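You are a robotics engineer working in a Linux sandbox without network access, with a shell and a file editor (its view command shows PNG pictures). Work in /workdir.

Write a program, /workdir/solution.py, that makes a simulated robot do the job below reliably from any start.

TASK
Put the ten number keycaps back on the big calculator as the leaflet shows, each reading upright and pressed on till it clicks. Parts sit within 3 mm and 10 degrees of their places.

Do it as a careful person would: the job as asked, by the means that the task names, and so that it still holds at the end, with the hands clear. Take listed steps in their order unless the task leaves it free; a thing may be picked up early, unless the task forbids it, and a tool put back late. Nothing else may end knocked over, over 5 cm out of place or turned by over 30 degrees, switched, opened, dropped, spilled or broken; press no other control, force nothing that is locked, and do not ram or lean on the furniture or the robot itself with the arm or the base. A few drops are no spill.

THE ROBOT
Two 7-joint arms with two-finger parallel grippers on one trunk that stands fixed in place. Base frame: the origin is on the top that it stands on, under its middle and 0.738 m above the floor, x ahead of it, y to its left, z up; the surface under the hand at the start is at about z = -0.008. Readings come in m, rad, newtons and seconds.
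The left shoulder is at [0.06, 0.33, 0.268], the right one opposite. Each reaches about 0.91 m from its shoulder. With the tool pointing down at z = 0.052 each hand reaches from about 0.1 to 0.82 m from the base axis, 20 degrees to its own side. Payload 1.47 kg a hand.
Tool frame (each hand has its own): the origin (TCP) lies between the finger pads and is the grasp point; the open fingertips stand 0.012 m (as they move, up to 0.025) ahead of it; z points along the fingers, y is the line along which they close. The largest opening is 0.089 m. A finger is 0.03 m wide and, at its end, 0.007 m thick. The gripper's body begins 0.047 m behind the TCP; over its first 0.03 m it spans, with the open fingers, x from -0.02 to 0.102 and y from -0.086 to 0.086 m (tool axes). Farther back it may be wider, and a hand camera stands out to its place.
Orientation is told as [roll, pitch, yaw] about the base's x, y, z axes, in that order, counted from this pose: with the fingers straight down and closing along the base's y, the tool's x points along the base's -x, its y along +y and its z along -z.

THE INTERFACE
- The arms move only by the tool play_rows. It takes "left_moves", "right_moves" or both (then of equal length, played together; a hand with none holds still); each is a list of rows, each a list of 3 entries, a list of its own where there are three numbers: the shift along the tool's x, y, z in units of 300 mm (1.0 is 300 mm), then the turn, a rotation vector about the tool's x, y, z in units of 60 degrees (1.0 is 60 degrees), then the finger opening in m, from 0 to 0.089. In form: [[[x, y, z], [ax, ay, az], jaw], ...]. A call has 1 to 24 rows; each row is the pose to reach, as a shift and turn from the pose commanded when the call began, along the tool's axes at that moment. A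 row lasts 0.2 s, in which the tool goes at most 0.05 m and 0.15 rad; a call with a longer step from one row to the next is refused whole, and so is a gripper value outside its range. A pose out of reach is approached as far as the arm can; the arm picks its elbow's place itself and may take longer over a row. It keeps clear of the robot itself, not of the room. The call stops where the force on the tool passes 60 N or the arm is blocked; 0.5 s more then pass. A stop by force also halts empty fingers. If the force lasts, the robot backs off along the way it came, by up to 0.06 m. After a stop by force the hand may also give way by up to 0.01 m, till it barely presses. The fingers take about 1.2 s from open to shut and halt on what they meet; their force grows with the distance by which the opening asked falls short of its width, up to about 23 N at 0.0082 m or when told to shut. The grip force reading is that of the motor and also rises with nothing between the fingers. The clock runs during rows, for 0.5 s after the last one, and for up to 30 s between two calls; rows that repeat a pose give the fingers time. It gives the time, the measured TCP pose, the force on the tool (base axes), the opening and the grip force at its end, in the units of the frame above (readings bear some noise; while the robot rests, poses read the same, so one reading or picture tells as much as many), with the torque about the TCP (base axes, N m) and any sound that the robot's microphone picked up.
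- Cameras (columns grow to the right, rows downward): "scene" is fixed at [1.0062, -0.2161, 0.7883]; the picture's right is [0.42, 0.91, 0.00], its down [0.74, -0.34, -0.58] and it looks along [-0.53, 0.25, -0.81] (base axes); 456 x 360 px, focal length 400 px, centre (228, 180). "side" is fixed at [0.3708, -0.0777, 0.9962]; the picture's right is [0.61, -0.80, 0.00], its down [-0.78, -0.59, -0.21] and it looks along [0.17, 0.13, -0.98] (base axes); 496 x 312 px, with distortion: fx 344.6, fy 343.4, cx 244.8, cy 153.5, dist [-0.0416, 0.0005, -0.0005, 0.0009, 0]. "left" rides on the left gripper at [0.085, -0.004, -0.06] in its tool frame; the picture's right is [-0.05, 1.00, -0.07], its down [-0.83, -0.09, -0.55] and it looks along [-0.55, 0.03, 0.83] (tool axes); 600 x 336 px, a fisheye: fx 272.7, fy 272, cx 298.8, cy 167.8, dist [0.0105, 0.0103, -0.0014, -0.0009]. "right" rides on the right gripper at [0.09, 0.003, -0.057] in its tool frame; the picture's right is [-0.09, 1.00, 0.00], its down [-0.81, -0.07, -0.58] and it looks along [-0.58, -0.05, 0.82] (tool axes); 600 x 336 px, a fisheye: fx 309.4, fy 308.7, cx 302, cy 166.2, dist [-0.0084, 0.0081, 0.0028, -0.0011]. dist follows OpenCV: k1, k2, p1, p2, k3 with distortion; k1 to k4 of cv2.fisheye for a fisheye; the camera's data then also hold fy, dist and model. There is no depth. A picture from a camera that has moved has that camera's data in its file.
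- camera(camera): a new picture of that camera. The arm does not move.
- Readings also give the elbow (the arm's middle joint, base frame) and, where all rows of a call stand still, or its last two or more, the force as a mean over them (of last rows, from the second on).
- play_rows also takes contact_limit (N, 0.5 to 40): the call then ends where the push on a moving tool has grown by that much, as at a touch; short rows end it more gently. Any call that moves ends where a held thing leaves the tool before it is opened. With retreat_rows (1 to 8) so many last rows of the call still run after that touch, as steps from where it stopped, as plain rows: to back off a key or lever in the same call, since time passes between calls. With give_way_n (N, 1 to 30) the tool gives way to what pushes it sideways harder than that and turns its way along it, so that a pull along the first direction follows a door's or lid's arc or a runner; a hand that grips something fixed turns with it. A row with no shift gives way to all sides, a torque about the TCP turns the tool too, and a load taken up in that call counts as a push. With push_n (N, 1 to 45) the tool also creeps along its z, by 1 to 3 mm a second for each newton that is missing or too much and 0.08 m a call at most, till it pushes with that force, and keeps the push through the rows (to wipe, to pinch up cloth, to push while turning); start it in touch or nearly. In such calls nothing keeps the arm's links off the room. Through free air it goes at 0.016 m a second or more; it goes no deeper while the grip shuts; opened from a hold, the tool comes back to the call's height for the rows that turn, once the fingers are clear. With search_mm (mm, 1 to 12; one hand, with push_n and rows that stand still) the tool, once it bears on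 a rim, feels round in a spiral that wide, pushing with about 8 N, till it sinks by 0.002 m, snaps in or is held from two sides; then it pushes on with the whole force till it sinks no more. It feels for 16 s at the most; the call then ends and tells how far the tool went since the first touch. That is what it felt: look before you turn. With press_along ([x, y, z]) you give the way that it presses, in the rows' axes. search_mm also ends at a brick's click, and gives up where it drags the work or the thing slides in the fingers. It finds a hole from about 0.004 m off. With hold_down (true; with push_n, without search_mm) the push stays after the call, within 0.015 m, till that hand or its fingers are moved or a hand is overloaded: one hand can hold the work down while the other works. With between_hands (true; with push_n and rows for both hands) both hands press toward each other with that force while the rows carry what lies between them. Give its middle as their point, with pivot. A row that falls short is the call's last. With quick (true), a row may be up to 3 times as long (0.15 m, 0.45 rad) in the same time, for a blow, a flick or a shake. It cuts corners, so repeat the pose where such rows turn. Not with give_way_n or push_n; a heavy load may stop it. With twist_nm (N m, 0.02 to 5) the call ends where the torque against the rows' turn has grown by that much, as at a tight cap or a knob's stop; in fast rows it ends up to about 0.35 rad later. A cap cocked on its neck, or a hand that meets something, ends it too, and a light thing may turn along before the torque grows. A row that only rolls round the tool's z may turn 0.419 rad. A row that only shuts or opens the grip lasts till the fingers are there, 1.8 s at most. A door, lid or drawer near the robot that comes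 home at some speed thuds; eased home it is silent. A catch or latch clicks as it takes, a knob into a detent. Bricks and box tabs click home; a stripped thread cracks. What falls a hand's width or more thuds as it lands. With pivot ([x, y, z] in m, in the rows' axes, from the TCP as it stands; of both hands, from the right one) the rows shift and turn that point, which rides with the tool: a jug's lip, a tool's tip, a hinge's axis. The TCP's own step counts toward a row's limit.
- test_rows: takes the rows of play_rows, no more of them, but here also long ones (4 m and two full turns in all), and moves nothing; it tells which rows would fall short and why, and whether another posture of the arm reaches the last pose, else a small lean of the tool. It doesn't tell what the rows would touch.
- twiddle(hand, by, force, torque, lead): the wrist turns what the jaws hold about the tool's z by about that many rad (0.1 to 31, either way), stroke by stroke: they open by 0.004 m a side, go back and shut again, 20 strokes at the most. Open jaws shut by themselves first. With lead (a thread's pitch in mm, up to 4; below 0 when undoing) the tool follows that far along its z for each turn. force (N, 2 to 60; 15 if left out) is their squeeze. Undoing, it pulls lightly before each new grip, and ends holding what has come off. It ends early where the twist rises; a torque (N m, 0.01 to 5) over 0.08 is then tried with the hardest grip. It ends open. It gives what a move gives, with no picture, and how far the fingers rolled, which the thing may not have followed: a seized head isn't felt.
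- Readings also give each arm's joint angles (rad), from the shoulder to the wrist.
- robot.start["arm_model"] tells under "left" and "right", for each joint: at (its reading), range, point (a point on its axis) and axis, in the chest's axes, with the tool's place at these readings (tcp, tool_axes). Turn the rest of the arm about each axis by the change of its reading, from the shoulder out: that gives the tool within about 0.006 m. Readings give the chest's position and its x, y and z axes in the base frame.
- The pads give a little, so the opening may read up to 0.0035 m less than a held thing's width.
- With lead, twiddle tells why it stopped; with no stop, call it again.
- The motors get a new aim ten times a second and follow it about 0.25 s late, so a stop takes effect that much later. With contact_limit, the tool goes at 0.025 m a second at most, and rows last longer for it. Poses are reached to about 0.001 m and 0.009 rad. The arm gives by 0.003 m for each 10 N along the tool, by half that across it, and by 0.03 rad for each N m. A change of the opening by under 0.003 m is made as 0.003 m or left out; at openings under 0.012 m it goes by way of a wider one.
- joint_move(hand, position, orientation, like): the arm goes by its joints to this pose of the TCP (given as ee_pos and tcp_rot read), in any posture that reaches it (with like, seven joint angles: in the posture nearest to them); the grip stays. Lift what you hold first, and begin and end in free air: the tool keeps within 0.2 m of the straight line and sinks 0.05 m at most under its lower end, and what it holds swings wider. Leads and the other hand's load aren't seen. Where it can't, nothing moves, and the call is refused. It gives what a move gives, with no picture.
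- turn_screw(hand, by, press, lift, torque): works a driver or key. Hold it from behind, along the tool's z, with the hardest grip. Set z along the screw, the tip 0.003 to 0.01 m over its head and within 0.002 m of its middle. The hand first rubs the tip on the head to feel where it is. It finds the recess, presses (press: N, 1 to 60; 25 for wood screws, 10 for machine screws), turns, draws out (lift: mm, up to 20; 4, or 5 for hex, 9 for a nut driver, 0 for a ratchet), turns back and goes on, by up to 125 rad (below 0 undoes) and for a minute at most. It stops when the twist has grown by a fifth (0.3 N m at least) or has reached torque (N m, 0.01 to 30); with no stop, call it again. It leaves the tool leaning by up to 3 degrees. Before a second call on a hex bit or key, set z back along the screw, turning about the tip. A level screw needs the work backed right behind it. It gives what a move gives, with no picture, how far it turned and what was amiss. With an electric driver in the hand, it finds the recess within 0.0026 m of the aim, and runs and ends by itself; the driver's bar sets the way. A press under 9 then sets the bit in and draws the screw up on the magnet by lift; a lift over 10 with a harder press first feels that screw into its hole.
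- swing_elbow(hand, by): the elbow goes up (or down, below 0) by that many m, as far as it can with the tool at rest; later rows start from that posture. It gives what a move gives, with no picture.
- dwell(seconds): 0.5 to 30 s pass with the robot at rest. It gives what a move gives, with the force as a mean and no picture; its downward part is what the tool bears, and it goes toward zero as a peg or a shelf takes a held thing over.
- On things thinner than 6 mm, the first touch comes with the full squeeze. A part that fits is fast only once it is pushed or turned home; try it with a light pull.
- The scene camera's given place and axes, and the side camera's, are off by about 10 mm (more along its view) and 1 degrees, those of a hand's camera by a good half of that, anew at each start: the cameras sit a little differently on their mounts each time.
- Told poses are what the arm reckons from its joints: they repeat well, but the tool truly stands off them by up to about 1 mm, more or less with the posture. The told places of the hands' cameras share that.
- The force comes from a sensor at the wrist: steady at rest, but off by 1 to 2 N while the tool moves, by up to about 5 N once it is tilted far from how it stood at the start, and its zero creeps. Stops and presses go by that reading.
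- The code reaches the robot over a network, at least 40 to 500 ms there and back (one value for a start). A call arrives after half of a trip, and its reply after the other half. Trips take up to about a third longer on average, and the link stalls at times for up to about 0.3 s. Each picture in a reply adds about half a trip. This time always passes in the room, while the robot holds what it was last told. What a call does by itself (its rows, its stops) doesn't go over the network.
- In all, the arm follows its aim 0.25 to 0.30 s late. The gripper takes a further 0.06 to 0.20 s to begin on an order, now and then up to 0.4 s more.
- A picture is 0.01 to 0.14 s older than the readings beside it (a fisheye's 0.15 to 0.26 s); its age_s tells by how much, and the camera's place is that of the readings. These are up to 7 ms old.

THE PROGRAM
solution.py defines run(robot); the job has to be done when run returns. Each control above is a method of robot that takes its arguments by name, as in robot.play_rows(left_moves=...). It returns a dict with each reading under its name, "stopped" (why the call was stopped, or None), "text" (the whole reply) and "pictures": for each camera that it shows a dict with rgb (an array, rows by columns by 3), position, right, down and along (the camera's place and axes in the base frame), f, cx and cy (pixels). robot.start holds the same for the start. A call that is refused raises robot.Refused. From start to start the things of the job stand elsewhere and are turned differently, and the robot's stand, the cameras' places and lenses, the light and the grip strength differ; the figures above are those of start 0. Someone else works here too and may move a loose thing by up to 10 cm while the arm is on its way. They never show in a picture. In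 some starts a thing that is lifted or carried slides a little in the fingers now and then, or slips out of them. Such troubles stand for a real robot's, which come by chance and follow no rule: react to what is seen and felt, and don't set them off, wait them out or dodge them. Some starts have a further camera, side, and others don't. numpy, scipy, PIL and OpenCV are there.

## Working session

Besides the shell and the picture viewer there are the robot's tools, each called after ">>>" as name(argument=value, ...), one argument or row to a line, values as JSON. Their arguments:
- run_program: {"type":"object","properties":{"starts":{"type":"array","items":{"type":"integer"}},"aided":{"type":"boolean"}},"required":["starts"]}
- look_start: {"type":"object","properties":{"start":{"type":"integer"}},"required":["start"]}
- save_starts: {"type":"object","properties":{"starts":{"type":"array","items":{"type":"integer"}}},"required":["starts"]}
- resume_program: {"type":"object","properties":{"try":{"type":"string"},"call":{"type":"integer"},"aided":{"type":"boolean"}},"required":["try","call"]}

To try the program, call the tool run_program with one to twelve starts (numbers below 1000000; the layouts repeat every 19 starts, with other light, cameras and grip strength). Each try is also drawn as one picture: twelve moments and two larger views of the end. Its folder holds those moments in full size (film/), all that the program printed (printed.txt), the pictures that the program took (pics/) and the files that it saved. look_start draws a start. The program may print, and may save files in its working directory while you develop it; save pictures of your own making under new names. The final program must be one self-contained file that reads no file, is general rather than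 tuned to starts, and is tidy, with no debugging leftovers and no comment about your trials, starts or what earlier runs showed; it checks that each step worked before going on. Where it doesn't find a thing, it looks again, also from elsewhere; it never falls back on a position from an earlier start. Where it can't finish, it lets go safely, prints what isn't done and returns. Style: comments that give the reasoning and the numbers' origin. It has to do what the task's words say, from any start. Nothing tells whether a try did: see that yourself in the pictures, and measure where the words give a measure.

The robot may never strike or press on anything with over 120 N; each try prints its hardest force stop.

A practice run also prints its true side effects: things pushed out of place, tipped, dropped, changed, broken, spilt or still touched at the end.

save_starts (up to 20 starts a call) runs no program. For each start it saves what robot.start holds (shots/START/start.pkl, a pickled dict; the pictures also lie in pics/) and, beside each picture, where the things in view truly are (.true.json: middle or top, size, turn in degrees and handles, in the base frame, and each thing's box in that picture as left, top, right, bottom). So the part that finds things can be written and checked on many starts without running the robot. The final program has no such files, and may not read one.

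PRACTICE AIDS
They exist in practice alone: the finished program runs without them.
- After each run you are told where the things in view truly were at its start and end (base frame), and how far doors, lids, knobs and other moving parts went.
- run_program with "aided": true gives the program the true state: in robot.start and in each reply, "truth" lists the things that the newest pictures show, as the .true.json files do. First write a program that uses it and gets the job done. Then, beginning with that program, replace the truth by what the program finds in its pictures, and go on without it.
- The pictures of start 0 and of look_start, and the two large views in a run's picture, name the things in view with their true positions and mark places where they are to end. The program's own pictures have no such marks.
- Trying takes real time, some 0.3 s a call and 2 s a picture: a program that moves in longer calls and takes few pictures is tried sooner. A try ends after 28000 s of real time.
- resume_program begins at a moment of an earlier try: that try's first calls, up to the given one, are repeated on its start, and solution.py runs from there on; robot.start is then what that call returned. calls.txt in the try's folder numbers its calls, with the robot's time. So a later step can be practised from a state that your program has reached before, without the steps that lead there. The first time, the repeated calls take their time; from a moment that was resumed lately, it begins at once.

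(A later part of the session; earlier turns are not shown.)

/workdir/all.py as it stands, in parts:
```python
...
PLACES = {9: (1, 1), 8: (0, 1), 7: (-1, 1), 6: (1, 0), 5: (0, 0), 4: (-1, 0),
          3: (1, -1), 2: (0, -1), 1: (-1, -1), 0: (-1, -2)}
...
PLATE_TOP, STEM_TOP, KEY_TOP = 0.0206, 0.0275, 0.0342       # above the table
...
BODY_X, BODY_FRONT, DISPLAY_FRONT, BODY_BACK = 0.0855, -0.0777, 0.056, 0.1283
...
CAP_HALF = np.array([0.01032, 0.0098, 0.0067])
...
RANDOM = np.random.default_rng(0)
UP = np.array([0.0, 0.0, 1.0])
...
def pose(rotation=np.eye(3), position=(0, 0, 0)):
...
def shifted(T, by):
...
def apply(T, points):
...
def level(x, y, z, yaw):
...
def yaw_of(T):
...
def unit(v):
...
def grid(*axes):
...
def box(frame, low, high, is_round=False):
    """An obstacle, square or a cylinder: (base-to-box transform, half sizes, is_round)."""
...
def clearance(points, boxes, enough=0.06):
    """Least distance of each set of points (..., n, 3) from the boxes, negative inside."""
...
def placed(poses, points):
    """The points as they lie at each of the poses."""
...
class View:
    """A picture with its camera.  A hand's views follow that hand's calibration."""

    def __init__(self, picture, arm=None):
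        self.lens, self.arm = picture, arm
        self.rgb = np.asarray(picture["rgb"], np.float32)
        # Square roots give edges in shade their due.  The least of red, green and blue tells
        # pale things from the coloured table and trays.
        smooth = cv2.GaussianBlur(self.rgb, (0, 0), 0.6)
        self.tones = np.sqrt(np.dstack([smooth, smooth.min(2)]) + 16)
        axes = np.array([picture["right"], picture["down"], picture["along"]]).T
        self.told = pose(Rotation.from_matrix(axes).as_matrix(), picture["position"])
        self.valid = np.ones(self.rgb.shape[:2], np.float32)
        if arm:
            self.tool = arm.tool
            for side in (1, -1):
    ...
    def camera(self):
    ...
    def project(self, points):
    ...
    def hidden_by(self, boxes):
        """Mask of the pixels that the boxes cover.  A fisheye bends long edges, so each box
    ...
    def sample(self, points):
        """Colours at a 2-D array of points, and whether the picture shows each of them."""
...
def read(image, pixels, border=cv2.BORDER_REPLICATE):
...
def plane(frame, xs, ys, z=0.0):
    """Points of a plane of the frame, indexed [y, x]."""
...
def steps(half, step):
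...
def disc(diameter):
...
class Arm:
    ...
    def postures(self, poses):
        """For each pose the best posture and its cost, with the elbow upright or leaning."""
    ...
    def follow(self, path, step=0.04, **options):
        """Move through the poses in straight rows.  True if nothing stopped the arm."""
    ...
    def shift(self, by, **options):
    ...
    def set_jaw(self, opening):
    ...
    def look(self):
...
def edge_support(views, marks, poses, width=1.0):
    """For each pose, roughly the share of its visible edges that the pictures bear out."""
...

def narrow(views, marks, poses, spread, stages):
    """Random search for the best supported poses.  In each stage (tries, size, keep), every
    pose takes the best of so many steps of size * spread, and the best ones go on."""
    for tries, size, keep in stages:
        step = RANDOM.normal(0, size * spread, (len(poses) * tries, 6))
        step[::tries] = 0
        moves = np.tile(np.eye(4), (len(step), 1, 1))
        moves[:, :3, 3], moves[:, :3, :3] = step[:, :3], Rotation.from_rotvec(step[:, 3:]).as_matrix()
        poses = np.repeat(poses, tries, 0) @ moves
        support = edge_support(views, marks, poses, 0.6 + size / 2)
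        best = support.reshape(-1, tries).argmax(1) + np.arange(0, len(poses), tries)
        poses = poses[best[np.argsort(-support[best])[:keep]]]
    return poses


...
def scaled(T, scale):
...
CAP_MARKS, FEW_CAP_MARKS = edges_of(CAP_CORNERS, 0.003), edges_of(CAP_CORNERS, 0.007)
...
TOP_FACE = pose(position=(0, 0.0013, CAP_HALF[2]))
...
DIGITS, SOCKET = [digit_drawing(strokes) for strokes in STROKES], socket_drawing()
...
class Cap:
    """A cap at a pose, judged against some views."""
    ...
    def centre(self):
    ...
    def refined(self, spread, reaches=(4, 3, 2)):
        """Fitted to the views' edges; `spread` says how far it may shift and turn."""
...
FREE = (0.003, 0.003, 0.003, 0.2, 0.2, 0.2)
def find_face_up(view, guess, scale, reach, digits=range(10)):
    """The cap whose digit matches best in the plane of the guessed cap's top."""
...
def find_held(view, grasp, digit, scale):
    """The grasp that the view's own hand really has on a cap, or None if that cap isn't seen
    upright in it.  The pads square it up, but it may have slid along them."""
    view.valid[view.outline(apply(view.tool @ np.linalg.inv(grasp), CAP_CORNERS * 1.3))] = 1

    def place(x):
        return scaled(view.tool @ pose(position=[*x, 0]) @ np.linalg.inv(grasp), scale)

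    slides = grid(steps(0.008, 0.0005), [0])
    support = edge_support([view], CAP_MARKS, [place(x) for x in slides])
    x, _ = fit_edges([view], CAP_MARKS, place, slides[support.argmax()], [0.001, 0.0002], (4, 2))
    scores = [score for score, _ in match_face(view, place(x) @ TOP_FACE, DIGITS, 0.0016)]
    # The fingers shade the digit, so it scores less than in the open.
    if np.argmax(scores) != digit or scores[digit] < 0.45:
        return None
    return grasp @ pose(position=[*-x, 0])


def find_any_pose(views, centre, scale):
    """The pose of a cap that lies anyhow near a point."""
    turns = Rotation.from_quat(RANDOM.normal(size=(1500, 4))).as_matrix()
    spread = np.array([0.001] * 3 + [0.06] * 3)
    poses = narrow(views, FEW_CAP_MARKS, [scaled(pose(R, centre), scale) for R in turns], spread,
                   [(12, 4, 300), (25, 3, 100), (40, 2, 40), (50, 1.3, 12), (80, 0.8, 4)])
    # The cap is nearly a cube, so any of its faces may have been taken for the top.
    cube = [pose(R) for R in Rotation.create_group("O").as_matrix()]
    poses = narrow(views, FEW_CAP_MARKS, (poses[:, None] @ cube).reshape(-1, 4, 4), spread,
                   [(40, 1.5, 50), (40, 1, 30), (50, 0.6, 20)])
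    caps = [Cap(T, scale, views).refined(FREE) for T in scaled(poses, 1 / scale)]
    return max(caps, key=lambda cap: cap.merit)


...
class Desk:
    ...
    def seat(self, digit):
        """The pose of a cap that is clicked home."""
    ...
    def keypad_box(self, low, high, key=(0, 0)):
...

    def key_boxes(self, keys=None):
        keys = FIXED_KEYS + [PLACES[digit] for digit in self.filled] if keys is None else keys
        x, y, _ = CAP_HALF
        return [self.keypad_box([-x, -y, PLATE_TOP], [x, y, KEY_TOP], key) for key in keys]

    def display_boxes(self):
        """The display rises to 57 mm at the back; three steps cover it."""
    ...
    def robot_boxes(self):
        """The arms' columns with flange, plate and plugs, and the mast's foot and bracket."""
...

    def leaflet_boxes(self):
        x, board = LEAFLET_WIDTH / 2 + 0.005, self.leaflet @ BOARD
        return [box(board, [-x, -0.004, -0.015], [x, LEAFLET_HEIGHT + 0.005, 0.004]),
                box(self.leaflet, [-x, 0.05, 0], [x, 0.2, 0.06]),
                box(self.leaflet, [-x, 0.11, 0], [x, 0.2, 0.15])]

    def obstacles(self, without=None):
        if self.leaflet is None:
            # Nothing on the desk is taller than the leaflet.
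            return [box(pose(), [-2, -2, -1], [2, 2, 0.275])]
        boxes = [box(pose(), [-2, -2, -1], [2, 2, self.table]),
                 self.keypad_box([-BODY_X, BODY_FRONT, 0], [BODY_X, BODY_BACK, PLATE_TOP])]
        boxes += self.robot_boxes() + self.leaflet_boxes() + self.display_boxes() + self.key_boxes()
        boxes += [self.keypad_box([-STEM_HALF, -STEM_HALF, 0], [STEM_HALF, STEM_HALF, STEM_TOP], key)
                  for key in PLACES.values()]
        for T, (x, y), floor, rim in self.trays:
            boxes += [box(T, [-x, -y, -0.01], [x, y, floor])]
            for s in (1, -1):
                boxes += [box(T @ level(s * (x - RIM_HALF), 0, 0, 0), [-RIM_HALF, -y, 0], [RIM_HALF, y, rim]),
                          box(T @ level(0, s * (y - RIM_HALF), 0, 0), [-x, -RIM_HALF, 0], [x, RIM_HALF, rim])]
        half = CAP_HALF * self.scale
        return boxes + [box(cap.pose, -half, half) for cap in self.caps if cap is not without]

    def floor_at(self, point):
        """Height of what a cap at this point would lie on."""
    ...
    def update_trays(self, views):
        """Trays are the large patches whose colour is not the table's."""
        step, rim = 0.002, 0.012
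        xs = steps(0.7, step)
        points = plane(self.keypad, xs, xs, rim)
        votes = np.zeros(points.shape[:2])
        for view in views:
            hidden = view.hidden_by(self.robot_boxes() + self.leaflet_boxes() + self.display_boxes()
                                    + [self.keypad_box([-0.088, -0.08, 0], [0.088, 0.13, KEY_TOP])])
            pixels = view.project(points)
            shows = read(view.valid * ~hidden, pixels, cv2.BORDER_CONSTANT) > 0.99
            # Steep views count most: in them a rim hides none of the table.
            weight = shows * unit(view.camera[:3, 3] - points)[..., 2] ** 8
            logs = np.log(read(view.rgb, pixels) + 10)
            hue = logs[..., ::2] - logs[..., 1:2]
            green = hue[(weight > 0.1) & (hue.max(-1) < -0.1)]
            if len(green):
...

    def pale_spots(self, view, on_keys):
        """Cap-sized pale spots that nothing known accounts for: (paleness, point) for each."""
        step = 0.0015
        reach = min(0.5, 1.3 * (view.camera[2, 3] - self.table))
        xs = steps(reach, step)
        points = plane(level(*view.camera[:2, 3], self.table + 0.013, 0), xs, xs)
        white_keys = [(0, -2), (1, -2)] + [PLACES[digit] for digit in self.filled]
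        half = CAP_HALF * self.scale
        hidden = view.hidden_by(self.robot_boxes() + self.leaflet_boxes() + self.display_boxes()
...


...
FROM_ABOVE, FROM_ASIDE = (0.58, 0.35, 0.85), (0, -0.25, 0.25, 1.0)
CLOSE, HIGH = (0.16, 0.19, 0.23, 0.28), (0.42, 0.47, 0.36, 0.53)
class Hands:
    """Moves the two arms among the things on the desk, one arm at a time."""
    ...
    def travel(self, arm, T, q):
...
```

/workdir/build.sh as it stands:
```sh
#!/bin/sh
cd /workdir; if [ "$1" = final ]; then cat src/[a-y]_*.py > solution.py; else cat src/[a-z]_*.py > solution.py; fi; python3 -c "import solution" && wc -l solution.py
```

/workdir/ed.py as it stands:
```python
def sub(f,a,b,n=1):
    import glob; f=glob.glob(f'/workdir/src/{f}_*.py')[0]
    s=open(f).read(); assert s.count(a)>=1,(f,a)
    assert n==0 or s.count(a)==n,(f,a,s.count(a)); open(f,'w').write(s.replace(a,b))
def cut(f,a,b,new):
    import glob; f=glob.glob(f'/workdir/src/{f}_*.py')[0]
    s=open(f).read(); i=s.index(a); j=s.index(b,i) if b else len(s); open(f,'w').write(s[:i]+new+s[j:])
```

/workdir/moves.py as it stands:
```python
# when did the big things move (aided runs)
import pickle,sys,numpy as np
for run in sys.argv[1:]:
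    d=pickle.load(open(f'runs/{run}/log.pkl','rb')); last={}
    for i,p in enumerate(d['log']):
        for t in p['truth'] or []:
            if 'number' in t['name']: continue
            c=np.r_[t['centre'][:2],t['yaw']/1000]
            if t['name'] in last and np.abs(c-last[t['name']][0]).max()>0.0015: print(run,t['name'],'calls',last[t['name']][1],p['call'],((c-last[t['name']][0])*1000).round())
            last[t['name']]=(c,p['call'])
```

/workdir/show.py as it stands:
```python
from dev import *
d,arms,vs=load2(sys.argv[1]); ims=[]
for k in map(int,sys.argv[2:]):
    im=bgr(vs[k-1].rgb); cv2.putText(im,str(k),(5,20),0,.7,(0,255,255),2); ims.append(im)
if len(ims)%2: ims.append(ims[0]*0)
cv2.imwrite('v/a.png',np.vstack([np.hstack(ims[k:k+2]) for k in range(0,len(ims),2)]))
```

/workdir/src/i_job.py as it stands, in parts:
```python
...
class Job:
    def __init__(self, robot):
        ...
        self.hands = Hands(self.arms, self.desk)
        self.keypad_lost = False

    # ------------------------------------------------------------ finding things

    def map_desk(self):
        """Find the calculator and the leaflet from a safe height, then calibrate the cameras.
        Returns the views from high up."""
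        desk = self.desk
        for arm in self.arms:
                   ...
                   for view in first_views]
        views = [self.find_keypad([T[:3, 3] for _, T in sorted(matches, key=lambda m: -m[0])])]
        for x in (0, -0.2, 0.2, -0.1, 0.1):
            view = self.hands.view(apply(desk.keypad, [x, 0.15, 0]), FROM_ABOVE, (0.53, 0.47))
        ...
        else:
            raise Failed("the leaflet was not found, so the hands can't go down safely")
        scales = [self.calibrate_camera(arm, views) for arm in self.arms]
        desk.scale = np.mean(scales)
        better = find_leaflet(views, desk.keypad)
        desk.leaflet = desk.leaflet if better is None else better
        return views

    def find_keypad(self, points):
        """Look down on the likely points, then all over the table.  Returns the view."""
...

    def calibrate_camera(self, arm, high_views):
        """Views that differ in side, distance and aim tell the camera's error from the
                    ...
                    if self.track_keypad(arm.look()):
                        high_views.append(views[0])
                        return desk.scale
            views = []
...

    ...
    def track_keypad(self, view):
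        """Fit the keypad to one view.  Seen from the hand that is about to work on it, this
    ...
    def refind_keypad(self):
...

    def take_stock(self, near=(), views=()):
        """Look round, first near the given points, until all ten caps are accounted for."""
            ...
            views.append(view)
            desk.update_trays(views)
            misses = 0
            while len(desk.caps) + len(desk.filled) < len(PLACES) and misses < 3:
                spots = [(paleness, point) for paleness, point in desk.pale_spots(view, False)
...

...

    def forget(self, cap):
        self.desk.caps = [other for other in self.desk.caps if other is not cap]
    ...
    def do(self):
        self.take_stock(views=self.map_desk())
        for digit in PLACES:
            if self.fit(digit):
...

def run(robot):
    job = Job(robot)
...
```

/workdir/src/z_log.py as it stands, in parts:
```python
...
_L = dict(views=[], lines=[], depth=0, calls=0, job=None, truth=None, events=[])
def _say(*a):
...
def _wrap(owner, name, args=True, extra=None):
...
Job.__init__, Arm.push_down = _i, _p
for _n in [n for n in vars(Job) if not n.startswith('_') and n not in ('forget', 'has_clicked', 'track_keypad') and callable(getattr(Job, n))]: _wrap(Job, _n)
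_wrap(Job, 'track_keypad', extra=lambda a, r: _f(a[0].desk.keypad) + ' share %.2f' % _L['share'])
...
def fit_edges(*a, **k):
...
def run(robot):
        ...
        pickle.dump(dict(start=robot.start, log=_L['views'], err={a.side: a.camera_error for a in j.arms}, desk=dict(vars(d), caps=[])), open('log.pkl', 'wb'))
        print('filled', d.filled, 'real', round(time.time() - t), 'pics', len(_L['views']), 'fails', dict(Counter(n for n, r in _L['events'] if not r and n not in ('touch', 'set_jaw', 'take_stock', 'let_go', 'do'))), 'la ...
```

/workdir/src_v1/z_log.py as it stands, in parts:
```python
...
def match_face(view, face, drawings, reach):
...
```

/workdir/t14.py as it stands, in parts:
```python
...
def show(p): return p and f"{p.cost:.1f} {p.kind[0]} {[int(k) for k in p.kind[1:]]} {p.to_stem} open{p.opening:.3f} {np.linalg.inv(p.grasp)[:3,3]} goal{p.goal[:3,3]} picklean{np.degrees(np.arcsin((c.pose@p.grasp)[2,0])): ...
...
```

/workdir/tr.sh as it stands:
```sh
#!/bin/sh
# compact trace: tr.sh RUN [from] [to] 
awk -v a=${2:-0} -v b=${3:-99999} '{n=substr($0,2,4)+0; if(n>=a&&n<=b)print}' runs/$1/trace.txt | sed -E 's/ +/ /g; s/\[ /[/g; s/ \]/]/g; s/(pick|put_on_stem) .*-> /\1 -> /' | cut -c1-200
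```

```bash
cd /workdir && ./tr.sh 017_start7 | grep -B9 -A12 "find_held -> None" | grep -v "transfer" | cut -c1-150;  ./tr.sh 017_start7 | grep -E "inspect.*None|stem=False|find_any"; grep -h -i -E "STOPPED|HEARD [^s]" runs/01[57]*/trace.txt; grep -l -i "left the\|slip" runs/0*/printed.txt | head; grep -h -i "left the\|slip" runs/0*/printed.txt | cut -c1-300 | head -5
```

```text
[517 784s v 87] sits_on_stem Cap(2 0.98 sup0.59 at[285.7 -243.3 4.4] tilt0 yaw150) 2 -> False 
[517 784s v 87] choose_plan -> Plan(1.1 right [3] stem=True open34 in-tool[0. 0. 23.] goal[222. 2. 46.] lean0 q7 2.5>1.2) 
[522 793s v 88] look right -> view T[285.7 -243.7 67.8]y-120.1 F[-0.6 0.4 -0.3] w34.0 true in-tool [-0.9 0.1 63.8] tilt0
[524 798s v 88] touch right [0. 0. -0.021] -> True T[286.2 -242. 21.8]y-119.1 F[-0.7 0.3 0.4] w34.0
[526 801s v 88] set_jaw right 0 -> None T[285.6 -242.8 27.]y-119.5 F[-0.2 0.5 0.4] w21.6
[526 801s v 88] pick -> True 
[528 807s v 88] carry -> True T[221.4 2.5 66.]y-3.4 F[-0.5 0.3 -0.4] w21.6
[530 808s v 89] look right -> view T[221.8 2.1 66.]y-3.6 F[-0.3 0.4 -0.3] w21.6 true in-tool [0.2 0.2 22.] tilt1
[530 808s v 89] find_held -> None 
[530 808s v 89] track_keypad view -> True T[250.4 0.6 -5.7]y-93.6 share 0.93
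[530 808s v 89] put_on_stem -> False 
[532 814s v 89] carry -> True T[285.2 -243.1 66.3]y-119.5 F[-0.6 0.4 -0.5] w21.6
[534 818s v 89] touch right [-0. -0. -0.008] -> True T[285.6 -242.8 26.8]y-119.5 F[-0.8 0.3 0.2] w21.6
[535 820s v 89] set_jaw right 0.0340 -> None T[285.6 -242.7 26.8]y-119.5 F[-0.7 0.4 -0.2] w34.0
[537 822s v 89] set_jaw right 0.0340 -> None T[284.9 -243.4 66.5]y-119.5 F[-0.6 0.3 -0.3] w34.0
[537 822s v 89] let_go right 0.0340 -> None 
[537 822s v 89] lay_down right T[285.6 -242.8 27.]y-119.5 [0.361 -0.286 0.007 3.053 0.021 0.372 2.436] T[0. 0. 23.]y90.0 0.0340 -> True 
[541 827s v 90] look right -> view T[206.6 -211.2 323.8]y-29.6 F[-0.8 0.4 -0.4] w34.0
[545 831s v 91] look right -> view T[253.8 -196.8 73.9]y-59.9 F[-0.8 0.4 -0.5] w34.0
[211 289s v 45] find_any_pose -> Cap(2 0.97 sup0.67 at[251.3 -268.3 10.6] tilt24 yaw133) 
[223 311s v 48] inspect [-0.096 0.409 0.005] -> None 
[232 331s v 50] inspect [0.007 -0.413 0.005] -> None 
[237 338s v 51] inspect [0.183 -0.34 0.005] -> None 
[242 348s v 52] inspect [-0.025 -0.279 0.005] -> None 
[459 706s v 77] choose_plan -> Plan(6.0 right [2, -1] stem=False open34 in-tool[4. -0. 23.] goal[288. -266. 28.] lean-15 q7 -1.9>-0.8) 
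[490 744s v 83] find_any_pose -> Cap(2 0.97 sup0.65 at[260.9 -267.2 8.5] tilt15 yaw132) 
[490 744s v 83] choose_plan -> Plan(5.5 right [1, 0] stem=False open34 in-tool[4. -0. 23.] goal[283. -246. 28.] lean0 q7 -0.6>-0.7) 
```

```bash
cd /workdir && ls && python3 t13.py 017_start7 && python3 show.py 017_start7 89 49 51 47
```

```text
all.py
base.py
build.sh
cal.pkl
collect.py
dev.py
digits.pkl
ed.py
geo.py
ins.py
moves.py
pics
probe_noise.py
runs
sheet.py
shots
show.py
solution.py
src
src_v1
start0
t1.py
t10.py
t11.py
t12.py
t13.py
t14.py
t2.py
t3.py
t4.py
t5.py
t6.py
t7.py
t8.py
t9.py
tr.sh
truth.py
v
x15.npy
57 l 9 2 true [-1.1  1.2  0.5] fit [-0.8 -0.1] 0.83 0.63 
60 r 8 0 true [ 0.1  0.4 -0.8] fit [-0.7 -0.2] 0.68 0.60 
63 r 7 0 true [-0.4  0.4  0.2] fit [-0.3 -0.1] 0.69 0.51 
66 l 6 2 true [-1.6  1.3 -0.3] fit [-1.8  0. ] 0.85 0.71 flipped ok!
69 r 5 3 true [-5.6  0.4  0.4] fit [-6.3  0.2] 0.77 0.60 
72 l 4 2 true [-0.8  1.2 -0. ] fit [-1.6  0.1] 0.87 0.55 
75 r 3 3 true [-1.  -0.4 -1. ] fit [-1.4  0.1] 0.81 0.68 
88 r 2 3 true [ 0.2  0.2 -1. ] fit None 0.87 0.60 
93 l 2 3 true [ 1.2 -0.5  0. ] fit [0.8 0.1] 0.79 0.55 
96 l 1 2 true [-0.8  1.2 -0.2] fit [-0.8  0.1] 0.90 0.68 
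99 l 0 3 true [ 4.8  0.2 -0.2] fit [5.4 0.2] 0.81 0.60 
```

View /workdir/v/a.png

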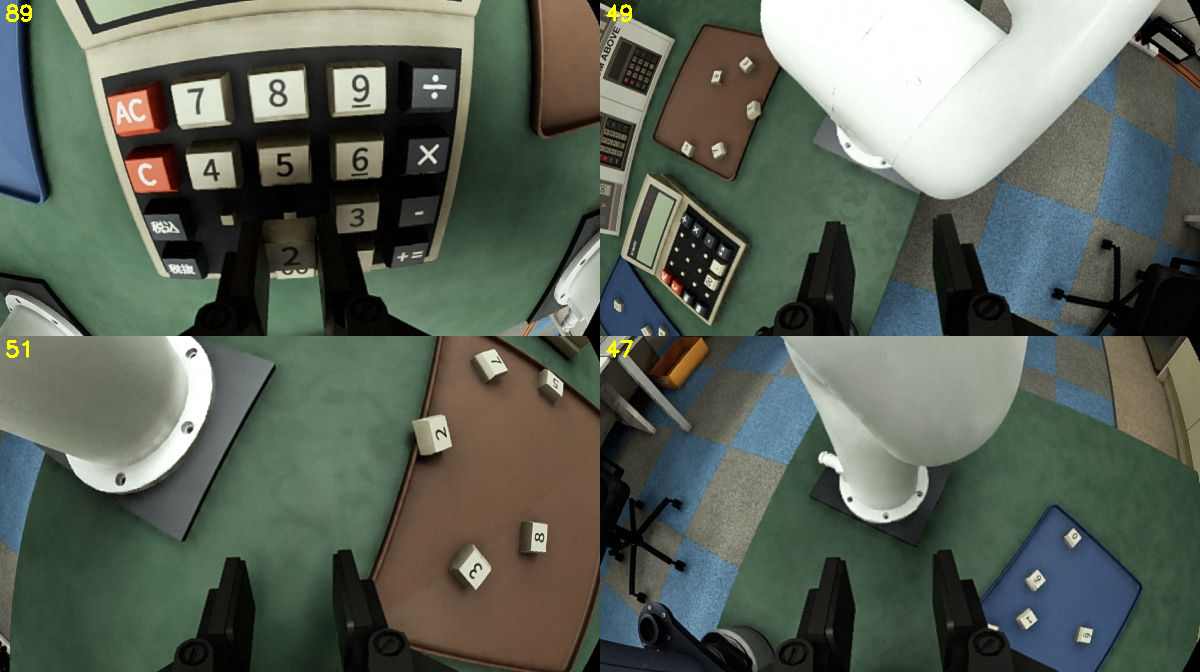

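```bash
cd /workdir
python3 - <<'E'
from ed import *
cut('e',"    slides = grid(steps(0.008","    scores = [score for","""    _, at = match_face(view, place([0, 0]) @ TOP_FACE, [DIGITS[digit]], 0.007)[0]
    x, _ = fit_edges([view], CAP_MARKS, place, [at @ grasp[:2, 0], 0], [0.0003, 0.0002], (3, 2))
""")
sub('c','''def narrow(views, marks, poses, spread, stages):
    """Random search for the best supported poses.  In each stage (tries, size, keep), every
    pose takes the best of so many steps of size * spread, and the best ones go on."""''','''def narrow(views, marks, poses, spread, stages, boxes=()):
    """Random search for the best supported poses outside the boxes.  In each stage (tries,
    size, keep), every pose takes the best of so many steps of size * spread; the best go on."""''')
sub('c','''        best = support.reshape(''','''        support += 50 * clearance(placed(poses, 0.8 * marks[::2, 0]), boxes, 0.0)
        best = support.reshape(''')
cut('e','def find_any_pose(',None,'''def find_any_pose(views, centre, scale, boxes):
    """The pose of a cap that lies anyhow near a point, and not inside the boxes."""
    turns = Rotation.from_quat(RANDOM.normal(size=(1500, 4))).as_matrix()
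    spread = np.array([0.001] * 3 + [0.06] * 3)
    poses = narrow(views, FEW_CAP_MARKS, [scaled(pose(R, centre), scale) for R in turns], spread,
                   [(12, 4, 300), (25, 3, 100), (40, 2, 40), (50, 1.3, 12), (80, 0.8, 4)], boxes)
    # The cap is nearly a cube, so any of its faces may have been taken for the top.
    cube = [pose(R) for R in Rotation.create_group("O").as_matrix()]
    poses = narrow(views, FEW_CAP_MARKS, (poses[:, None] @ cube).reshape(-1, 4, 4), spread,
                   [(40, 1.5, 50), (40, 1, 30), (50, 0.6, 20)], boxes)
    caps = [Cap(T, scale, views).refined(FREE) for T in scaled(poses, 1 / scale)]
    return max(caps, key=lambda cap: cap.merit)


''')
sub('f','''    def leaflet_boxes(self):''','''    def tall_boxes(self):
        """What may hide the table from a camera.  The shoulders stand out over the columns."""
        shoulders = [box(foot, [-0.09, -0.09, 0.16], [0.09, 0.09, 0.34]) for foot in self.feet]
        return self.robot_boxes() + shoulders + self.leaflet_boxes() + self.display_boxes()

    def leaflet_boxes(self):''')
sub('f','''            hidden = view.hidden_by(self.robot_boxes() + self.leaflet_boxes() + self.display_boxes()
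                                    + [self.keypad_box([-0.088, -0.08, 0], [0.088, 0.13, KEY_TOP])])''','''            hidden = view.hidden_by(self.tall_boxes() + [self.case_box(KEY_TOP, 0.002)])''')
sub('f','''    def key_boxes(self''','''    def case_box(self, height=PLATE_TOP, margin=0.0):
        x = BODY_X + margin
        return self.keypad_box([-x, BODY_FRONT - margin, 0], [x, BODY_BACK + margin, height])

    def cap_boxes(self, without=None):
        half = CAP_HALF * self.scale
        return [box(cap.pose, -half, half) for cap in self.caps if cap is not without]

    def key_boxes(self''')
sub('f','''        boxes = [box(pose(), [-2, -2, -1], [2, 2, self.table]),
                 self.keypad_box([-BODY_X, BODY_FRONT, 0], [BODY_X, BODY_BACK, PLATE_TOP])]''','''        boxes = [box(pose(), [-2, -2, -1], [2, 2, self.table]), self.case_box()]''')
sub('f','''        half = CAP_HALF * self.scale
        return boxes + [box(cap.pose, -half, half) for cap in self.caps if cap is not without]

    def floor_at''','''        return boxes + self.cap_boxes(without)

    def floor_at''')
cut('f','    def pale_spots(',None,'''    def pale_spots(self, view):
        """Cap-sized pale spots beside the calculator that no known cap accounts for, as
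        (paleness, point).  Known caps that should show but don't are forgotten."""
        step = 0.0015
        xs = steps(min(0.5, 1.3 * (view.camera[2, 3] - self.table)), step)
        below = level(*view.camera[:2, 3], self.table + 0.013, 0)
        points = plane(below, xs, xs)
        pixels = view.project(points)
        pale = read(view.rgb, pixels).min(2)

        def unhidden(boxes):
            return read(view.valid * ~view.hidden_by(boxes), pixels, cv2.BORDER_CONSTANT) > 0.99

        # The table ends just behind the robot.
        shows = unhidden(self.tall_boxes() + [self.case_box()] + self.key_boxes())
        shows &= points[..., 0] > -0.02
        if not shows.any():
            return []
        ground = cv2.medianBlur(np.uint8(np.where(shows, pale, np.median(pale[shows]))), 41)

        def standing_out(mask):
            # Closing wipes out the digits, opening rims, gleams and other thin things.
            body = cv2.morphologyEx(cv2.morphologyEx(pale * mask, cv2.MORPH_CLOSE, disc(7)),
                                    cv2.MORPH_OPEN, disc(7)) - ground
            return body, cv2.GaussianBlur(np.float32(body / (ground + 60.0)), (0, 0), 4)

        _, contrast = standing_out(shows)
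        for cap in list(self.caps):
            near = np.linalg.norm(points - cap.centre, axis=-1) < 0.018
            if near.sum() > 250 and shows[near].all() and contrast[near].max() < 0.15:
                self.caps.remove(cap)
        body, contrast = standing_out(shows & unhidden(self.cap_boxes()))
        spots = []
        for y, x in np.argwhere((contrast == cv2.dilate(contrast, disc(15))) & (contrast > 0.25)):
            ray = view.camera[:3, 3] - points[y, x]
            lift = self.floor_at(points[y, x]) + 0.011 - points[y, x, 2]
            spots.append((body[y, x] * unit(ray)[2], points[y, x] + ray * lift / ray[2]))
        return spots

    def changed_spots(self, view, old_view, old_keypad):
        """Where the calculator looks different from how it looked from the same place before,
        the clearest first.  A cap on it has too nearly its colour to be found otherwise."""
        xs, ys = steps(BODY_X + 0.01, 0.001), np.arange(BODY_FRONT - 0.01, BODY_BACK, 0.001)
        points, old_points = (plane(scaled(T, self.scale), xs, ys, KEY_TOP)
                              for T in (self.keypad, old_keypad))
        (new, shows), (old, showed) = view.sample(points), old_view.sample(old_points)
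        known = view.hidden_by(self.key_boxes([PLACES[d] for d in self.filled]) + self.cap_boxes())
        shows &= showed & (read(np.float32(known), view.project(points)) < 0.01)
        new, old = np.sqrt(new.min(2) + 16), np.sqrt(old.min(2) + 16)
        new *= np.median(old / new)
        # What lies within the old picture's range 2 mm round is no change.
        change = np.maximum(new - cv2.dilate(old, disc(5)), cv2.erode(old, disc(5)) - new)
        share = cv2.GaussianBlur(np.float32(np.clip(change - 0.7, 0, 1) * shows), (0, 0), 6)
        peaks = np.argwhere((share == cv2.dilate(share, disc(31))) & (share > 0.05))
        return [points[y, x] for y, x in sorted(peaks, key=lambda at: -share[tuple(at)])]


''')
cut('i','    def take_stock(','    def forget(','''    def caps_missing(self):
        return len(self.desk.caps) + len(self.desk.filled) < len(PLACES)

    def take_stock(self, near=()):
        """Look round, first near the given points, until all ten caps are accounted for."""
        desk, visited = self.desk, []
        around = [(-0.27, 0), (0.27, 0), (0, 0), (-0.3, -0.2), (0.3, -0.2), (0, -0.2),
                  (-0.45, 0.15), (0.45, 0.15)]
        places = [*near, *(tray[0][:3, 3] for tray in desk.trays),
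                  *(apply(desk.keypad, [x, y, 0]) for x, y in around)]
        for x, y, _ in places:
            place = np.array([max(x, 0.15), y, desk.table])
            if self.caps_missing() and clearance(place[None], [desk.case_box()]) < 0.02:
                self.search_calculator()
            if not self.caps_missing():
                return
            view = self.hands.view(place, FROM_ABOVE, HIGH)
            if not view:
                continue
            self.high_views = self.high_views[-5:] + [view]
            desk.update_trays(self.high_views)
            misses = 0
            while misses < 3:
                spots = [(paleness, point) for paleness, point in desk.pale_spots(view)
                         if np.linalg.norm(point - place) < 0.28 and paleness > 45
                         and all(np.linalg.norm(point - old) > 0.007 for old in visited)]
                if not spots or not self.caps_missing():
                    break
                visited.append(max(spots, key=lambda spot: spot[0])[1])
                misses += not self.inspect_spot(visited[-1])

    def search_calculator(self):
        """Look for a cap that has fallen onto the calculator."""
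        desk = self.desk
        for old_view, old_keypad in self.references:
            arm, T = old_view.arm, desk.keypad @ np.linalg.inv(old_keypad) @ old_view.tool
            if not self.hands.travel(arm, T, arm.postures([T])[0][0]):
                continue
            view = arm.look()
            if not self.track_keypad(view):
                self.refind_keypad()
                continue
            for point in desk.changed_spots(view, old_view, old_keypad)[:2]:
                point[2] = desk.floor_at(point) + 0.009
                if self.identify(point, self.hands.view(point, FROM_ABOVE, CLOSE) or view):
                    return

    def inspect_spot(self, point):
        """Look closely at a pale spot, or at the nearest one if it has been moved meanwhile."""
        for _ in range(2):
            view = self.hands.view(point, FROM_ABOVE, CLOSE)
            spots = [spot for _, spot in self.desk.pale_spots(view)] if view else []
            away = [np.linalg.norm(spot - point) for spot in spots]
            if min(away, default=1) > 0.12:
                break
            point = spots[np.argmin(away)]
            if min(away) < 0.03:
                return self.identify(point, view)
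        return None

    def identify(self, point, view_from_above):
        """Work out what lies at the point and how, and note it if it is a loose cap."""
        desk, views = self.desk, [view_from_above]
        flat = level(*point[:2], desk.floor_at(point) + CAP_HALF[2] * desk.scale, 0)
        cap = find_face_up(views[0], flat, desk.scale, 0.01, set(PLACES) - set(desk.filled))

        def look_from_aside():
            view = self.hands.view(point, FROM_ASIDE, CLOSE, views)
            views.extend([view] if view else [])

        # The second view tells where along the first one's line of sight the cap is.
        look_from_aside()
        ray = unit(views[0].camera[:3, 3] - cap.centre)
        poses = [shifted(cap.pose, ray * up) for up in np.arange(-0.006, 0.018, 0.001)]
        support = edge_support(views, CAP_MARKS, scaled(np.array(poses), desk.scale))
        cap = Cap(poses[support.argmax()], desk.scale, views).refined(FREE)
        solid = desk.key_boxes() + [desk.case_box()] + desk.cap_boxes()
        if not (cap.is_upright and cap.scores.max() > 0.88 and cap.support > 0.5):
            look_from_aside()
            look_from_aside()
            cap = max(Cap(cap.pose, desk.scale, views).refined(FREE),
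                      find_any_pose(views, point, desk.scale, solid),
                      key=lambda cap: cap.merit + 100 * clearance(cap.centre[None], solid, 0.003))
        # True fits have a support of about 0.65.
        if cap.support < 0.42 or (cap.is_upright and cap.digit is None):
            return None
        if cap.digit in desk.filled or clearance(cap.centre[None], solid) < 0.003:
            return None
        if cap.is_upright:
            cap.pose = level(*cap.centre, yaw_of(cap.pose))
        desk.caps = [old for old in desk.caps if old.digit is None or old.digit != cap.digit]
        desk.caps.append(cap)
        return cap

''')
sub('i','''        self.keypad_lost = False
''','''        self.keypad_lost = False
        self.high_views = []        # the latest views of the desk from high up
        self.references = []        # views of the calculator as it was, with its pose then
''')
sub('i','''then calibrate the cameras.
        Returns the views from high up."""
        desk = self.desk''','''then calibrate the cameras."""
        desk, views = self.desk, self.high_views''')
sub('i','''        views = [self.find_keypad([T[:3, 3] for _, T in sorted(matches, key=lambda m: -m[0])])]
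''','''        matches.sort(key=lambda match: -match[0])
        views.append(self.find_keypad([T[:3, 3] for _, T in matches]))
''')
sub('i','''        scales = [self.calibrate_camera(arm, views) for arm in self.arms]
        desk.scale = np.mean(scales)''','''        desk.scale = np.mean([self.calibrate_camera(arm) for arm in self.arms])''')
sub('i','''        return views

''','''        desk.update_trays(views)

''')
sub('i','def calibrate_camera(self, arm, high_views):','def calibrate_camera(self, arm):')
sub('i','''                        high_views.append(views[0])
''','''                        self.high_views.append(views[0])
                        self.references = ([(views[1], desk.keypad)] + self.references
                                           + [(views[0], desk.keypad)])
''')
sub('i','''        self.take_stock(views=self.map_desk())
''','''        self.map_desk()
''')
sub('z',"('forget', 'has_clicked', 'track_keypad')","('forget', 'has_clicked', 'track_keypad', 'caps_missing')")
sub('z',"'let_go', 'do')","'let_go', 'do', 'sits_on_stem', 'map_desk', 'search_calculator')")
sub('z',"def run(robot):","""for _n in ('changed_spots',): _wrap(Desk, _n, False)
CHAOS = 0
_carry, _dropped, _rng = Hands.carry, set(), np.random.default_rng()
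def _chaos_carry(s, arm, goal, q, grasp):
    ok = _carry(s, arm, goal, q, grasp); n = len(s.desk.filled)
    if CHAOS and ok and n not in _dropped and clearance(goal[None, :3, 3] * [1, 1, 0], [s.desk.case_box()]) < 0.01:
        _dropped.add(n)
        if _rng.random() < CHAOS:
            off = _rng.normal(0, 0.02, 2) * (_rng.random() < 0.7)
            arm.follow([shifted(arm.aim, [0, 0, 0.012 * off.any()]), shifted(arm.aim, [*off, 0.012 * off.any()])], contact_limit=4)
            arm.set_jaw(0.03); arm.shift(UP * 0.02); arm.set_jaw(0); _say('CHAOS drop', off); _L['events'].append(('chaos', False))
            return False
    return ok
Hands.carry = _chaos_carry
_identify = Job.identify
def _id(s, point, v):
    c = _identify(s, point, v); loose = [t for t in _L['truth'] or [] if 'number' in t['name'] and all(np.linalg.norm(s.desk.seat(d)[:3, 3] - t['centre']) > 0.003 for d in s.desk.filled)]
    if loose:
        t = min(loose, key=lambda t: np.linalg.norm(t['centre'] - point)); bad = c is not None and (np.linalg.norm(c.centre - t['centre']) > 0.0025 or abs(np.degrees(np.arccos(np.clip(c.pose[2, 2], -1, 1))) - t['tilt']) > 10)
        _say('TRUE', np.array(t['centre']) * 1000, 'tilt', t['tilt'], 'yaw', t['yaw'], 'point off', ((point - t['centre']) * 1000).round(), 'WRONG' if bad else '')
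        if bad: _L['events'].append(('wrong pose', False))
    return c
Job.identify = _id
def run(robot):""")
E
sed -i 's/^CHAOS = .*/CHAOS = 0.6/' src/z_log.py; ./build.sh; grep -n "visited\|pale_spots" src/i_job.py
```

```text
1771 solution.py
152:        desk, visited = self.desk, []
170:                spots = [(paleness, point) for paleness, point in desk.pale_spots(view)
172:                         and all(np.linalg.norm(point - old) > 0.007 for old in visited)]
175:                visited.append(max(spots, key=lambda spot: spot[0])[1])
176:                misses += not self.inspect_spot(visited[-1])
198:            spots = [spot for _, spot in self.desk.pale_spots(view)] if view else []
```

```bash
cd /workdir && python3 - <<'E'
from ed import *
sub('a','''    """A picture with its camera.  A hand's views follow that hand's calibration."""

    def __init__(self, picture, arm=None):
        self.lens, self.arm = picture, arm
''','''    """A picture with its camera.  A hand's views follow that hand's calibration."""

    numbers = itertools.count()

    def __init__(self, picture, arm=None):
        self.lens, self.arm, self.number = picture, arm, next(View.numbers)
''')
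sub('f','''        for cap in list(self.caps):
''','''        for cap in [cap for cap in self.caps if cap.views[-1].number < view.number]:
''')
E
./build.sh
```

```text
1773 solution.py
```

>>> run_program(
  starts=[15,3,4,6,10,11],
  aided=true,
)

```text
start 15: the program ran to its end; ended at 2334 s after 1488 calls; force stops 0; side effects: none; picture: runs/018_start15/film.png
truly, at the start (base frame, m): big desk calculator middle [0.328, -0.073, 0.026], turned -84.0 degrees; number keycap middle [0.218, 0.017, 0.004], turned -83.0 degrees; number keycap middle [0.184, 0.123, 0.008], turned 73.0 degrees; number keycap middle [0.343, 0.104, 0.008], turned 50.0 degrees; number keycap middle [0.216, 0.181, 0.008], turned -84.0 degrees; number keycap middle [0.194, 0.254, 0.008], turned -30.0 degrees; number keycap middle [0.271, -0.263, 0.008], turned -159.0 degrees; number keycap middle [0.285, -0.332, 0.008], turned 28.0 degrees; number keycap middle [0.329, -0.235, 0.008], turned -73.0 degrees; number keycap middle [0.347, -0.285, 0.008], turned 162.0 degrees; number keycap middle [0.327, -0.362, 0.008], turned -161.0 degrees; calculator leaflet middle [0.546, -0.033, 0.13], turned -81.0 degrees; brown keycap tray middle [0.353, -0.305, 0.003], turned -80.0 degrees; blue keycap tray middle [0.251, 0.186, 0.003], turned -72.0 degrees
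truly, at the end (base frame, m): big desk calculator middle [0.328, -0.073, 0.026], turned -84.0 degrees; number keycap middle [0.3, -0.046, 0.025], turned -84.0 degrees; number keycap middle [0.334, -0.101, 0.025], turned -84.0 degrees; number keycap middle [0.273, -0.049, 0.025], turned -84.0 degrees; number keycap middle [0.306, -0.104, 0.025], turned -83.0 degrees; number keycap middle [0.245, -0.052, 0.025], turned -84.0 degrees; number keycap middle [0.328, -0.044, 0.025], turned -86.0 degrees; number keycap middle [0.276, -0.078, 0.025], turned -85.0 degrees; number keycap middle [0.303, -0.075, 0.025], turned -84.0 degrees; number keycap middle [0.359, -0.113, 0.028], turned -98.0 degrees; number keycap middle [0.278, -0.106, 0.025], turned -85.0 degrees
Not done: the 8 is not on.
filled [9, 7, 6, 5, 4, 3, 2, 1, 0] real 2021 pics 259 fails {'chaos': 3, 'put_on_stem': 3, 'reach': 1, 'transfer': 1, 'choose_plan': 10, 'identify': 19, 'fit': 1} laid 7

start 3: the program ran to its end; ended at 1250 s after 835 calls; force stops 0; side effects: none; picture: runs/018_start3/film.png
truly, at the start (base frame, m): big desk calculator middle [0.335, 0.022, 0.019], turned -81.0 degrees; number keycap middle [0.204, 0.201, 0.001], turned -63.0 degrees; number keycap middle [0.192, 0.251, 0.001], turned 54.0 degrees; number keycap middle [0.344, 0.221, 0.001], turned 101.0 degrees; number keycap middle [0.322, 0.316, 0.001], turned -22.0 degrees; number keycap middle [0.222, 0.375, 0.001], turned -99.0 degrees; number keycap middle [0.285, -0.179, 0.001], turned 118.0 degrees; number keycap middle [0.279, -0.231, 0.001], turned 22.0 degrees; number keycap middle [0.417, -0.173, 0.001], turned -17.0 degrees; number keycap middle [0.362, -0.232, 0.001], turned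 -49.0 degrees; number keycap middle [0.367, -0.326, 0.001], turned -28.0 degrees; brown keycap tray middle [0.356, -0.232, -0.004], turned -74.0 degrees; calculator leaflet middle [0.581, -0.007, 0.123], turned -74.0 degrees; blue keycap tray middle [0.268, 0.277, -0.004], turned -81.0 degrees
truly, at the end (base frame, m): big desk calculator middle [0.335, 0.022, 0.019], turned -81.0 degrees; number keycap middle [0.307, 0.047, 0.018], turned -82.0 degrees; number keycap middle [0.343, -0.006, 0.018], turned -82.0 degrees; number keycap middle [0.279, 0.042, 0.018], turned -81.0 degrees; number keycap middle [0.315, -0.01, 0.018], turned -82.0 degrees; number keycap middle [0.252, 0.038, 0.018], turned -81.0 degrees; number keycap middle [0.334, 0.051, 0.018], turned -83.0 degrees; number keycap middle [0.284, 0.014, 0.018], turned -82.0 degrees; number keycap middle [0.311, 0.018, 0.018], turned -82.0 degrees; number keycap middle [0.338, 0.023, 0.018], turned -81.0 degrees; number keycap middle [0.288, -0.014, 0.018], turned -84.0 degrees
filled [9, 8, 7, 6, 5, 4, 3, 2, 1, 0] real 1061 pics 124 fails {'find_leaflet': 1, 'chaos': 6, 'put_on_stem': 6, 'pick': 3, 'reach': 1} laid 5

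start 4: the program ran to its end; ended at 2463 s after 1666 calls; force stops 0; side effects: none; picture: runs/018_start4/film.png
truly, at the start (base frame, m): big desk calculator middle [0.299, -0.075, 0.024], turned -105.0 degrees; number keycap middle [0.294, 0.145, 0.005], turned 152.0 degrees; number keycap middle [0.305, 0.223, 0.005], turned 72.0 degrees; number keycap middle [0.435, 0.063, 0.005], turned 135.0 degrees; number keycap middle [0.431, 0.208, 0.005], turned -36.0 degrees; number keycap middle [0.386, 0.279, 0.005], turned 11.0 degrees; number keycap middle [0.215, -0.261, 0.005], turned 12.0 degrees; number keycap middle [0.174, -0.399, 0.005], turned 33.0 degrees; number keycap middle [0.333, -0.26, 0.005], turned 117.0 degrees; number keycap middle [0.304, -0.329, 0.005], turned -7.0 degrees; number keycap middle [0.206, -0.436, 0.005], turned 63.0 degrees; calculator leaflet middle [0.573, -0.201, 0.126], turned -98.0 degrees; brown keycap tray middle [0.262, -0.356, 0.0], turned -100.0 degrees; blue keycap tray middle [0.373, 0.182, 0.0], turned -110.0 degrees
truly, at the end (base frame, m): big desk calculator middle [0.299, -0.076, 0.024], turned -105.0 degrees; number keycap middle [0.282, -0.04, 0.022], turned -105.0 degrees; number keycap middle [0.294, -0.105, 0.022], turned -105.0 degrees; number keycap middle [0.254, -0.032, 0.022], turned -104.0 degrees; number keycap middle [0.266, -0.098, 0.022], turned -104.0 degrees; number keycap middle [0.226, -0.025, 0.022], turned -105.0 degrees; number keycap middle [0.31, -0.047, 0.022], turned -104.0 degrees; number keycap middle [0.246, -0.061, 0.022], turned -105.0 degrees; number keycap middle [0.274, -0.069, 0.022], turned -105.0 degrees; number keycap middle [0.302, -0.076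, 0.022], turned -106.0 degrees; number keycap middle [0.238, -0.091, 0.024], turned -105.0 degrees
Not done: the 3 is not on.
filled [9, 8, 7, 6, 5, 4, 2, 1, 0] real 2118 pics 281 fails {'find_leaflet': 1, 'wrong pose': 1, 'chaos': 6, 'put_on_stem': 8, 'pick': 1, 'press': 11, 'fit': 1, 'identify': 8, 'track_keypad': 2, 'transfer': 1} laid 14

start 6: the program ran to its end; ended at 1618 s after 1015 calls; force stops 0; side effects: none; picture: runs/018_start6/film.png
truly, at the start (base frame, m): big desk calculator middle [0.337, 0.086, 0.026], turned -103.0 degrees; number keycap middle [0.32, 0.291, 0.007], turned 34.0 degrees; number keycap middle [0.342, 0.416, 0.007], turned -143.0 degrees; number keycap middle [0.466, 0.231, 0.007], turned 75.0 degrees; number keycap middle [0.409, 0.357, 0.007], turned -130.0 degrees; number keycap middle [0.388, 0.43, 0.007], turned 25.0 degrees; number keycap middle [0.239, -0.073, 0.007], turned -150.0 degrees; number keycap middle [0.207, -0.201, 0.007], turned 4.0 degrees; number keycap middle [0.368, -0.09, 0.007], turned -72.0 degrees; number keycap middle [0.318, -0.217, 0.007], turned -76.0 degrees; number keycap middle [0.237, -0.255, 0.007], turned 162.0 degrees; blue keycap tray middle [0.411, 0.362, 0.003], turned -101.0 degrees; calculator leaflet middle [0.622, 0.04, 0.129], turned -102.0 degrees; brown keycap tray middle [0.281, -0.178, 0.003], turned -98.0 degrees
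truly, at the end (base frame, m): big desk calculator middle [0.337, 0.086, 0.026], turned -103.0 degrees; number keycap middle [0.319, 0.12, 0.025], turned -106.0 degrees; number keycap middle [0.334, 0.056, 0.025], turned -102.0 degrees; number keycap middle [0.291, 0.127, 0.025], turned -103.0 degrees; number keycap middle [0.306, 0.063, 0.025], turned -102.0 degrees; number keycap middle [0.263, 0.133, 0.025], turned -103.0 degrees; number keycap middle [0.347, 0.114, 0.025], turned -102.0 degrees; number keycap middle [0.284, 0.098, 0.025], turned -103.0 degrees; number keycap middle [0.312, 0.092, 0.025], turned -103.0 degrees; number keycap middle [0.34, 0.085, 0.025], turned -103.0 degrees; number keycap middle [0.278, 0.069, 0.025], turned -102.0 degrees
filled [9, 8, 7, 6, 5, 4, 3, 2, 1, 0] real 1387 pics 154 fails {'find_leaflet': 1, 'wrong pose': 5, 'chaos': 6, 'put_on_stem': 6, 'pick': 4, 'press': 1} laid 6

start 10: the program ran to its end; ended at 4588 s after 3188 calls; force stops 0; side effects: none; picture: runs/018_start10/film.png
truly, at the start (base frame, m): big desk calculator middle [0.327, 0.01, 0.028], turned -73.0 degrees; number keycap middle [0.226, 0.2, 0.009], turned 99.0 degrees; number keycap middle [0.223, 0.26, 0.009], turned -54.0 degrees; number keycap middle [0.31, 0.176, 0.009], turned -81.0 degrees; number keycap middle [0.258, 0.313, 0.009], turned 117.0 degrees; number keycap middle [0.233, 0.387, 0.009], turned -111.0 degrees; number keycap middle [0.292, -0.174, 0.009], turned -96.0 degrees; number keycap middle [0.29, -0.336, 0.009], turned -160.0 degrees; number keycap middle [0.421, -0.141, 0.009], turned -5.0 degrees; number keycap middle [0.375, -0.212, 0.009], turned 108.0 degrees; number keycap middle [0.369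, -0.308, 0.009], turned -173.0 degrees; brown keycap tray middle [0.366, -0.242, 0.004], turned -73.0 degrees; calculator leaflet middle [0.591, 0.032, 0.13], turned -90.0 degrees; blue keycap tray middle [0.294, 0.282, 0.004], turned -85.0 degrees
truly, at the end (base frame, m): big desk calculator middle [0.327, 0.01, 0.028], turned -73.0 degrees; number keycap middle [0.294, 0.031, 0.026], turned -73.0 degrees; number keycap middle [0.339, -0.018, 0.026], turned -73.0 degrees; number keycap middle [0.266, 0.022, 0.026], turned -72.0 degrees; number keycap middle [0.323, -0.033, 0.032], turned -23.0 degrees; number keycap middle [0.055, 0.025, 0.005], turned -23.0 degrees; number keycap middle [0.321, 0.039, 0.026], turned -74.0 degrees; number keycap middle [0.275, -0.006, 0.026], turned -73.0 degrees; number keycap middle [0.303, 0.002, 0.026], turned -74.0 degrees; number keycap middle [0.33, 0.011, 0.026], turned -73.0 degrees; number keycap middle [0.284, -0.035, 0.026], turned -73.0 degrees
Not done: the 6 is not on.
Not done: the 0 is not on.
filled [9, 8, 7, 5, 4, 3, 2, 1] real 3933 pics 644 fails {'find_leaflet': 1, 'chaos': 5, 'put_on_stem': 5, 'choose_plan': 19, 'fit': 2, 'identify': 78, 'wrong pose': 2, 'pick': 2, 'inspect_spot': 8} laid 4

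start 11: the program ran to its end; ended at 2672 s after 1555 calls; force stops 0; side effects: none; picture: runs/018_start11/film.png
truly, at the start (base frame, m): big desk calculator middle [0.311, 0.086, 0.025], turned -100.0 degrees; number keycap middle [0.296, 0.271, 0.006], turned 9.0 degrees; number keycap middle [0.299, 0.349, 0.006], turned 45.0 degrees; number keycap middle [0.44, 0.271, 0.006], turned -11.0 degrees; number keycap middle [0.419, 0.321, 0.006], turned -124.0 degrees; number keycap middle [0.285, 0.422, 0.006], turned -79.0 degrees; number keycap middle [0.273, -0.099, 0.006], turned 127.0 degrees; number keycap middle [0.251, -0.183, 0.006], turned 90.0 degrees; number keycap middle [0.348, -0.067, 0.006], turned 93.0 degrees; number keycap middle [0.41, -0.172, 0.006], turned -54.0 degrees; number keycap middle [0.293, -0.209, 0.006], turned -166.0 degrees; brown keycap tray middle [0.331, -0.163, 0.001], turned -83.0 degrees; calculator leaflet middle [0.598, 0.106, 0.128], turned -92.0 degrees; blue keycap tray middle [0.344, 0.36, 0.001], turned -80.0 degrees
truly, at the end (base frame, m): big desk calculator middle [0.312, 0.087, 0.025], turned -100.0 degrees; number keycap middle [0.292, 0.12, 0.024], turned -100.0 degrees; number keycap middle [0.31, 0.057, 0.024], turned -100.0 degrees; number keycap middle [0.263, 0.125, 0.024], turned -100.0 degrees; number keycap middle [0.282, 0.062, 0.024], turned -100.0 degrees; number keycap middle [0.235, 0.13, 0.024], turned -97.0 degrees; number keycap middle [0.295, 0.099, 0.027], turned -24.0 degrees; number keycap middle [0.258, 0.096, 0.024], turned -96.0 degrees; number keycap middle [0.352, -0.091, 0.006], turned 90.0 degrees; number keycap middle [0.315, 0.086, 0.024],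 turned -100.0 degrees; number keycap middle [0.253, 0.067, 0.024], turned -93.0 degrees
Not done: the 7 is not on.
Not done: the 5 is not on.
filled [9, 8, 6, 4, 3, 2, 1, 0] real 2394 pics 235 fails {'chaos': 5, 'put_on_stem': 15, 'choose_plan': 11, 'fit': 2, 'press': 1} laid 19
```

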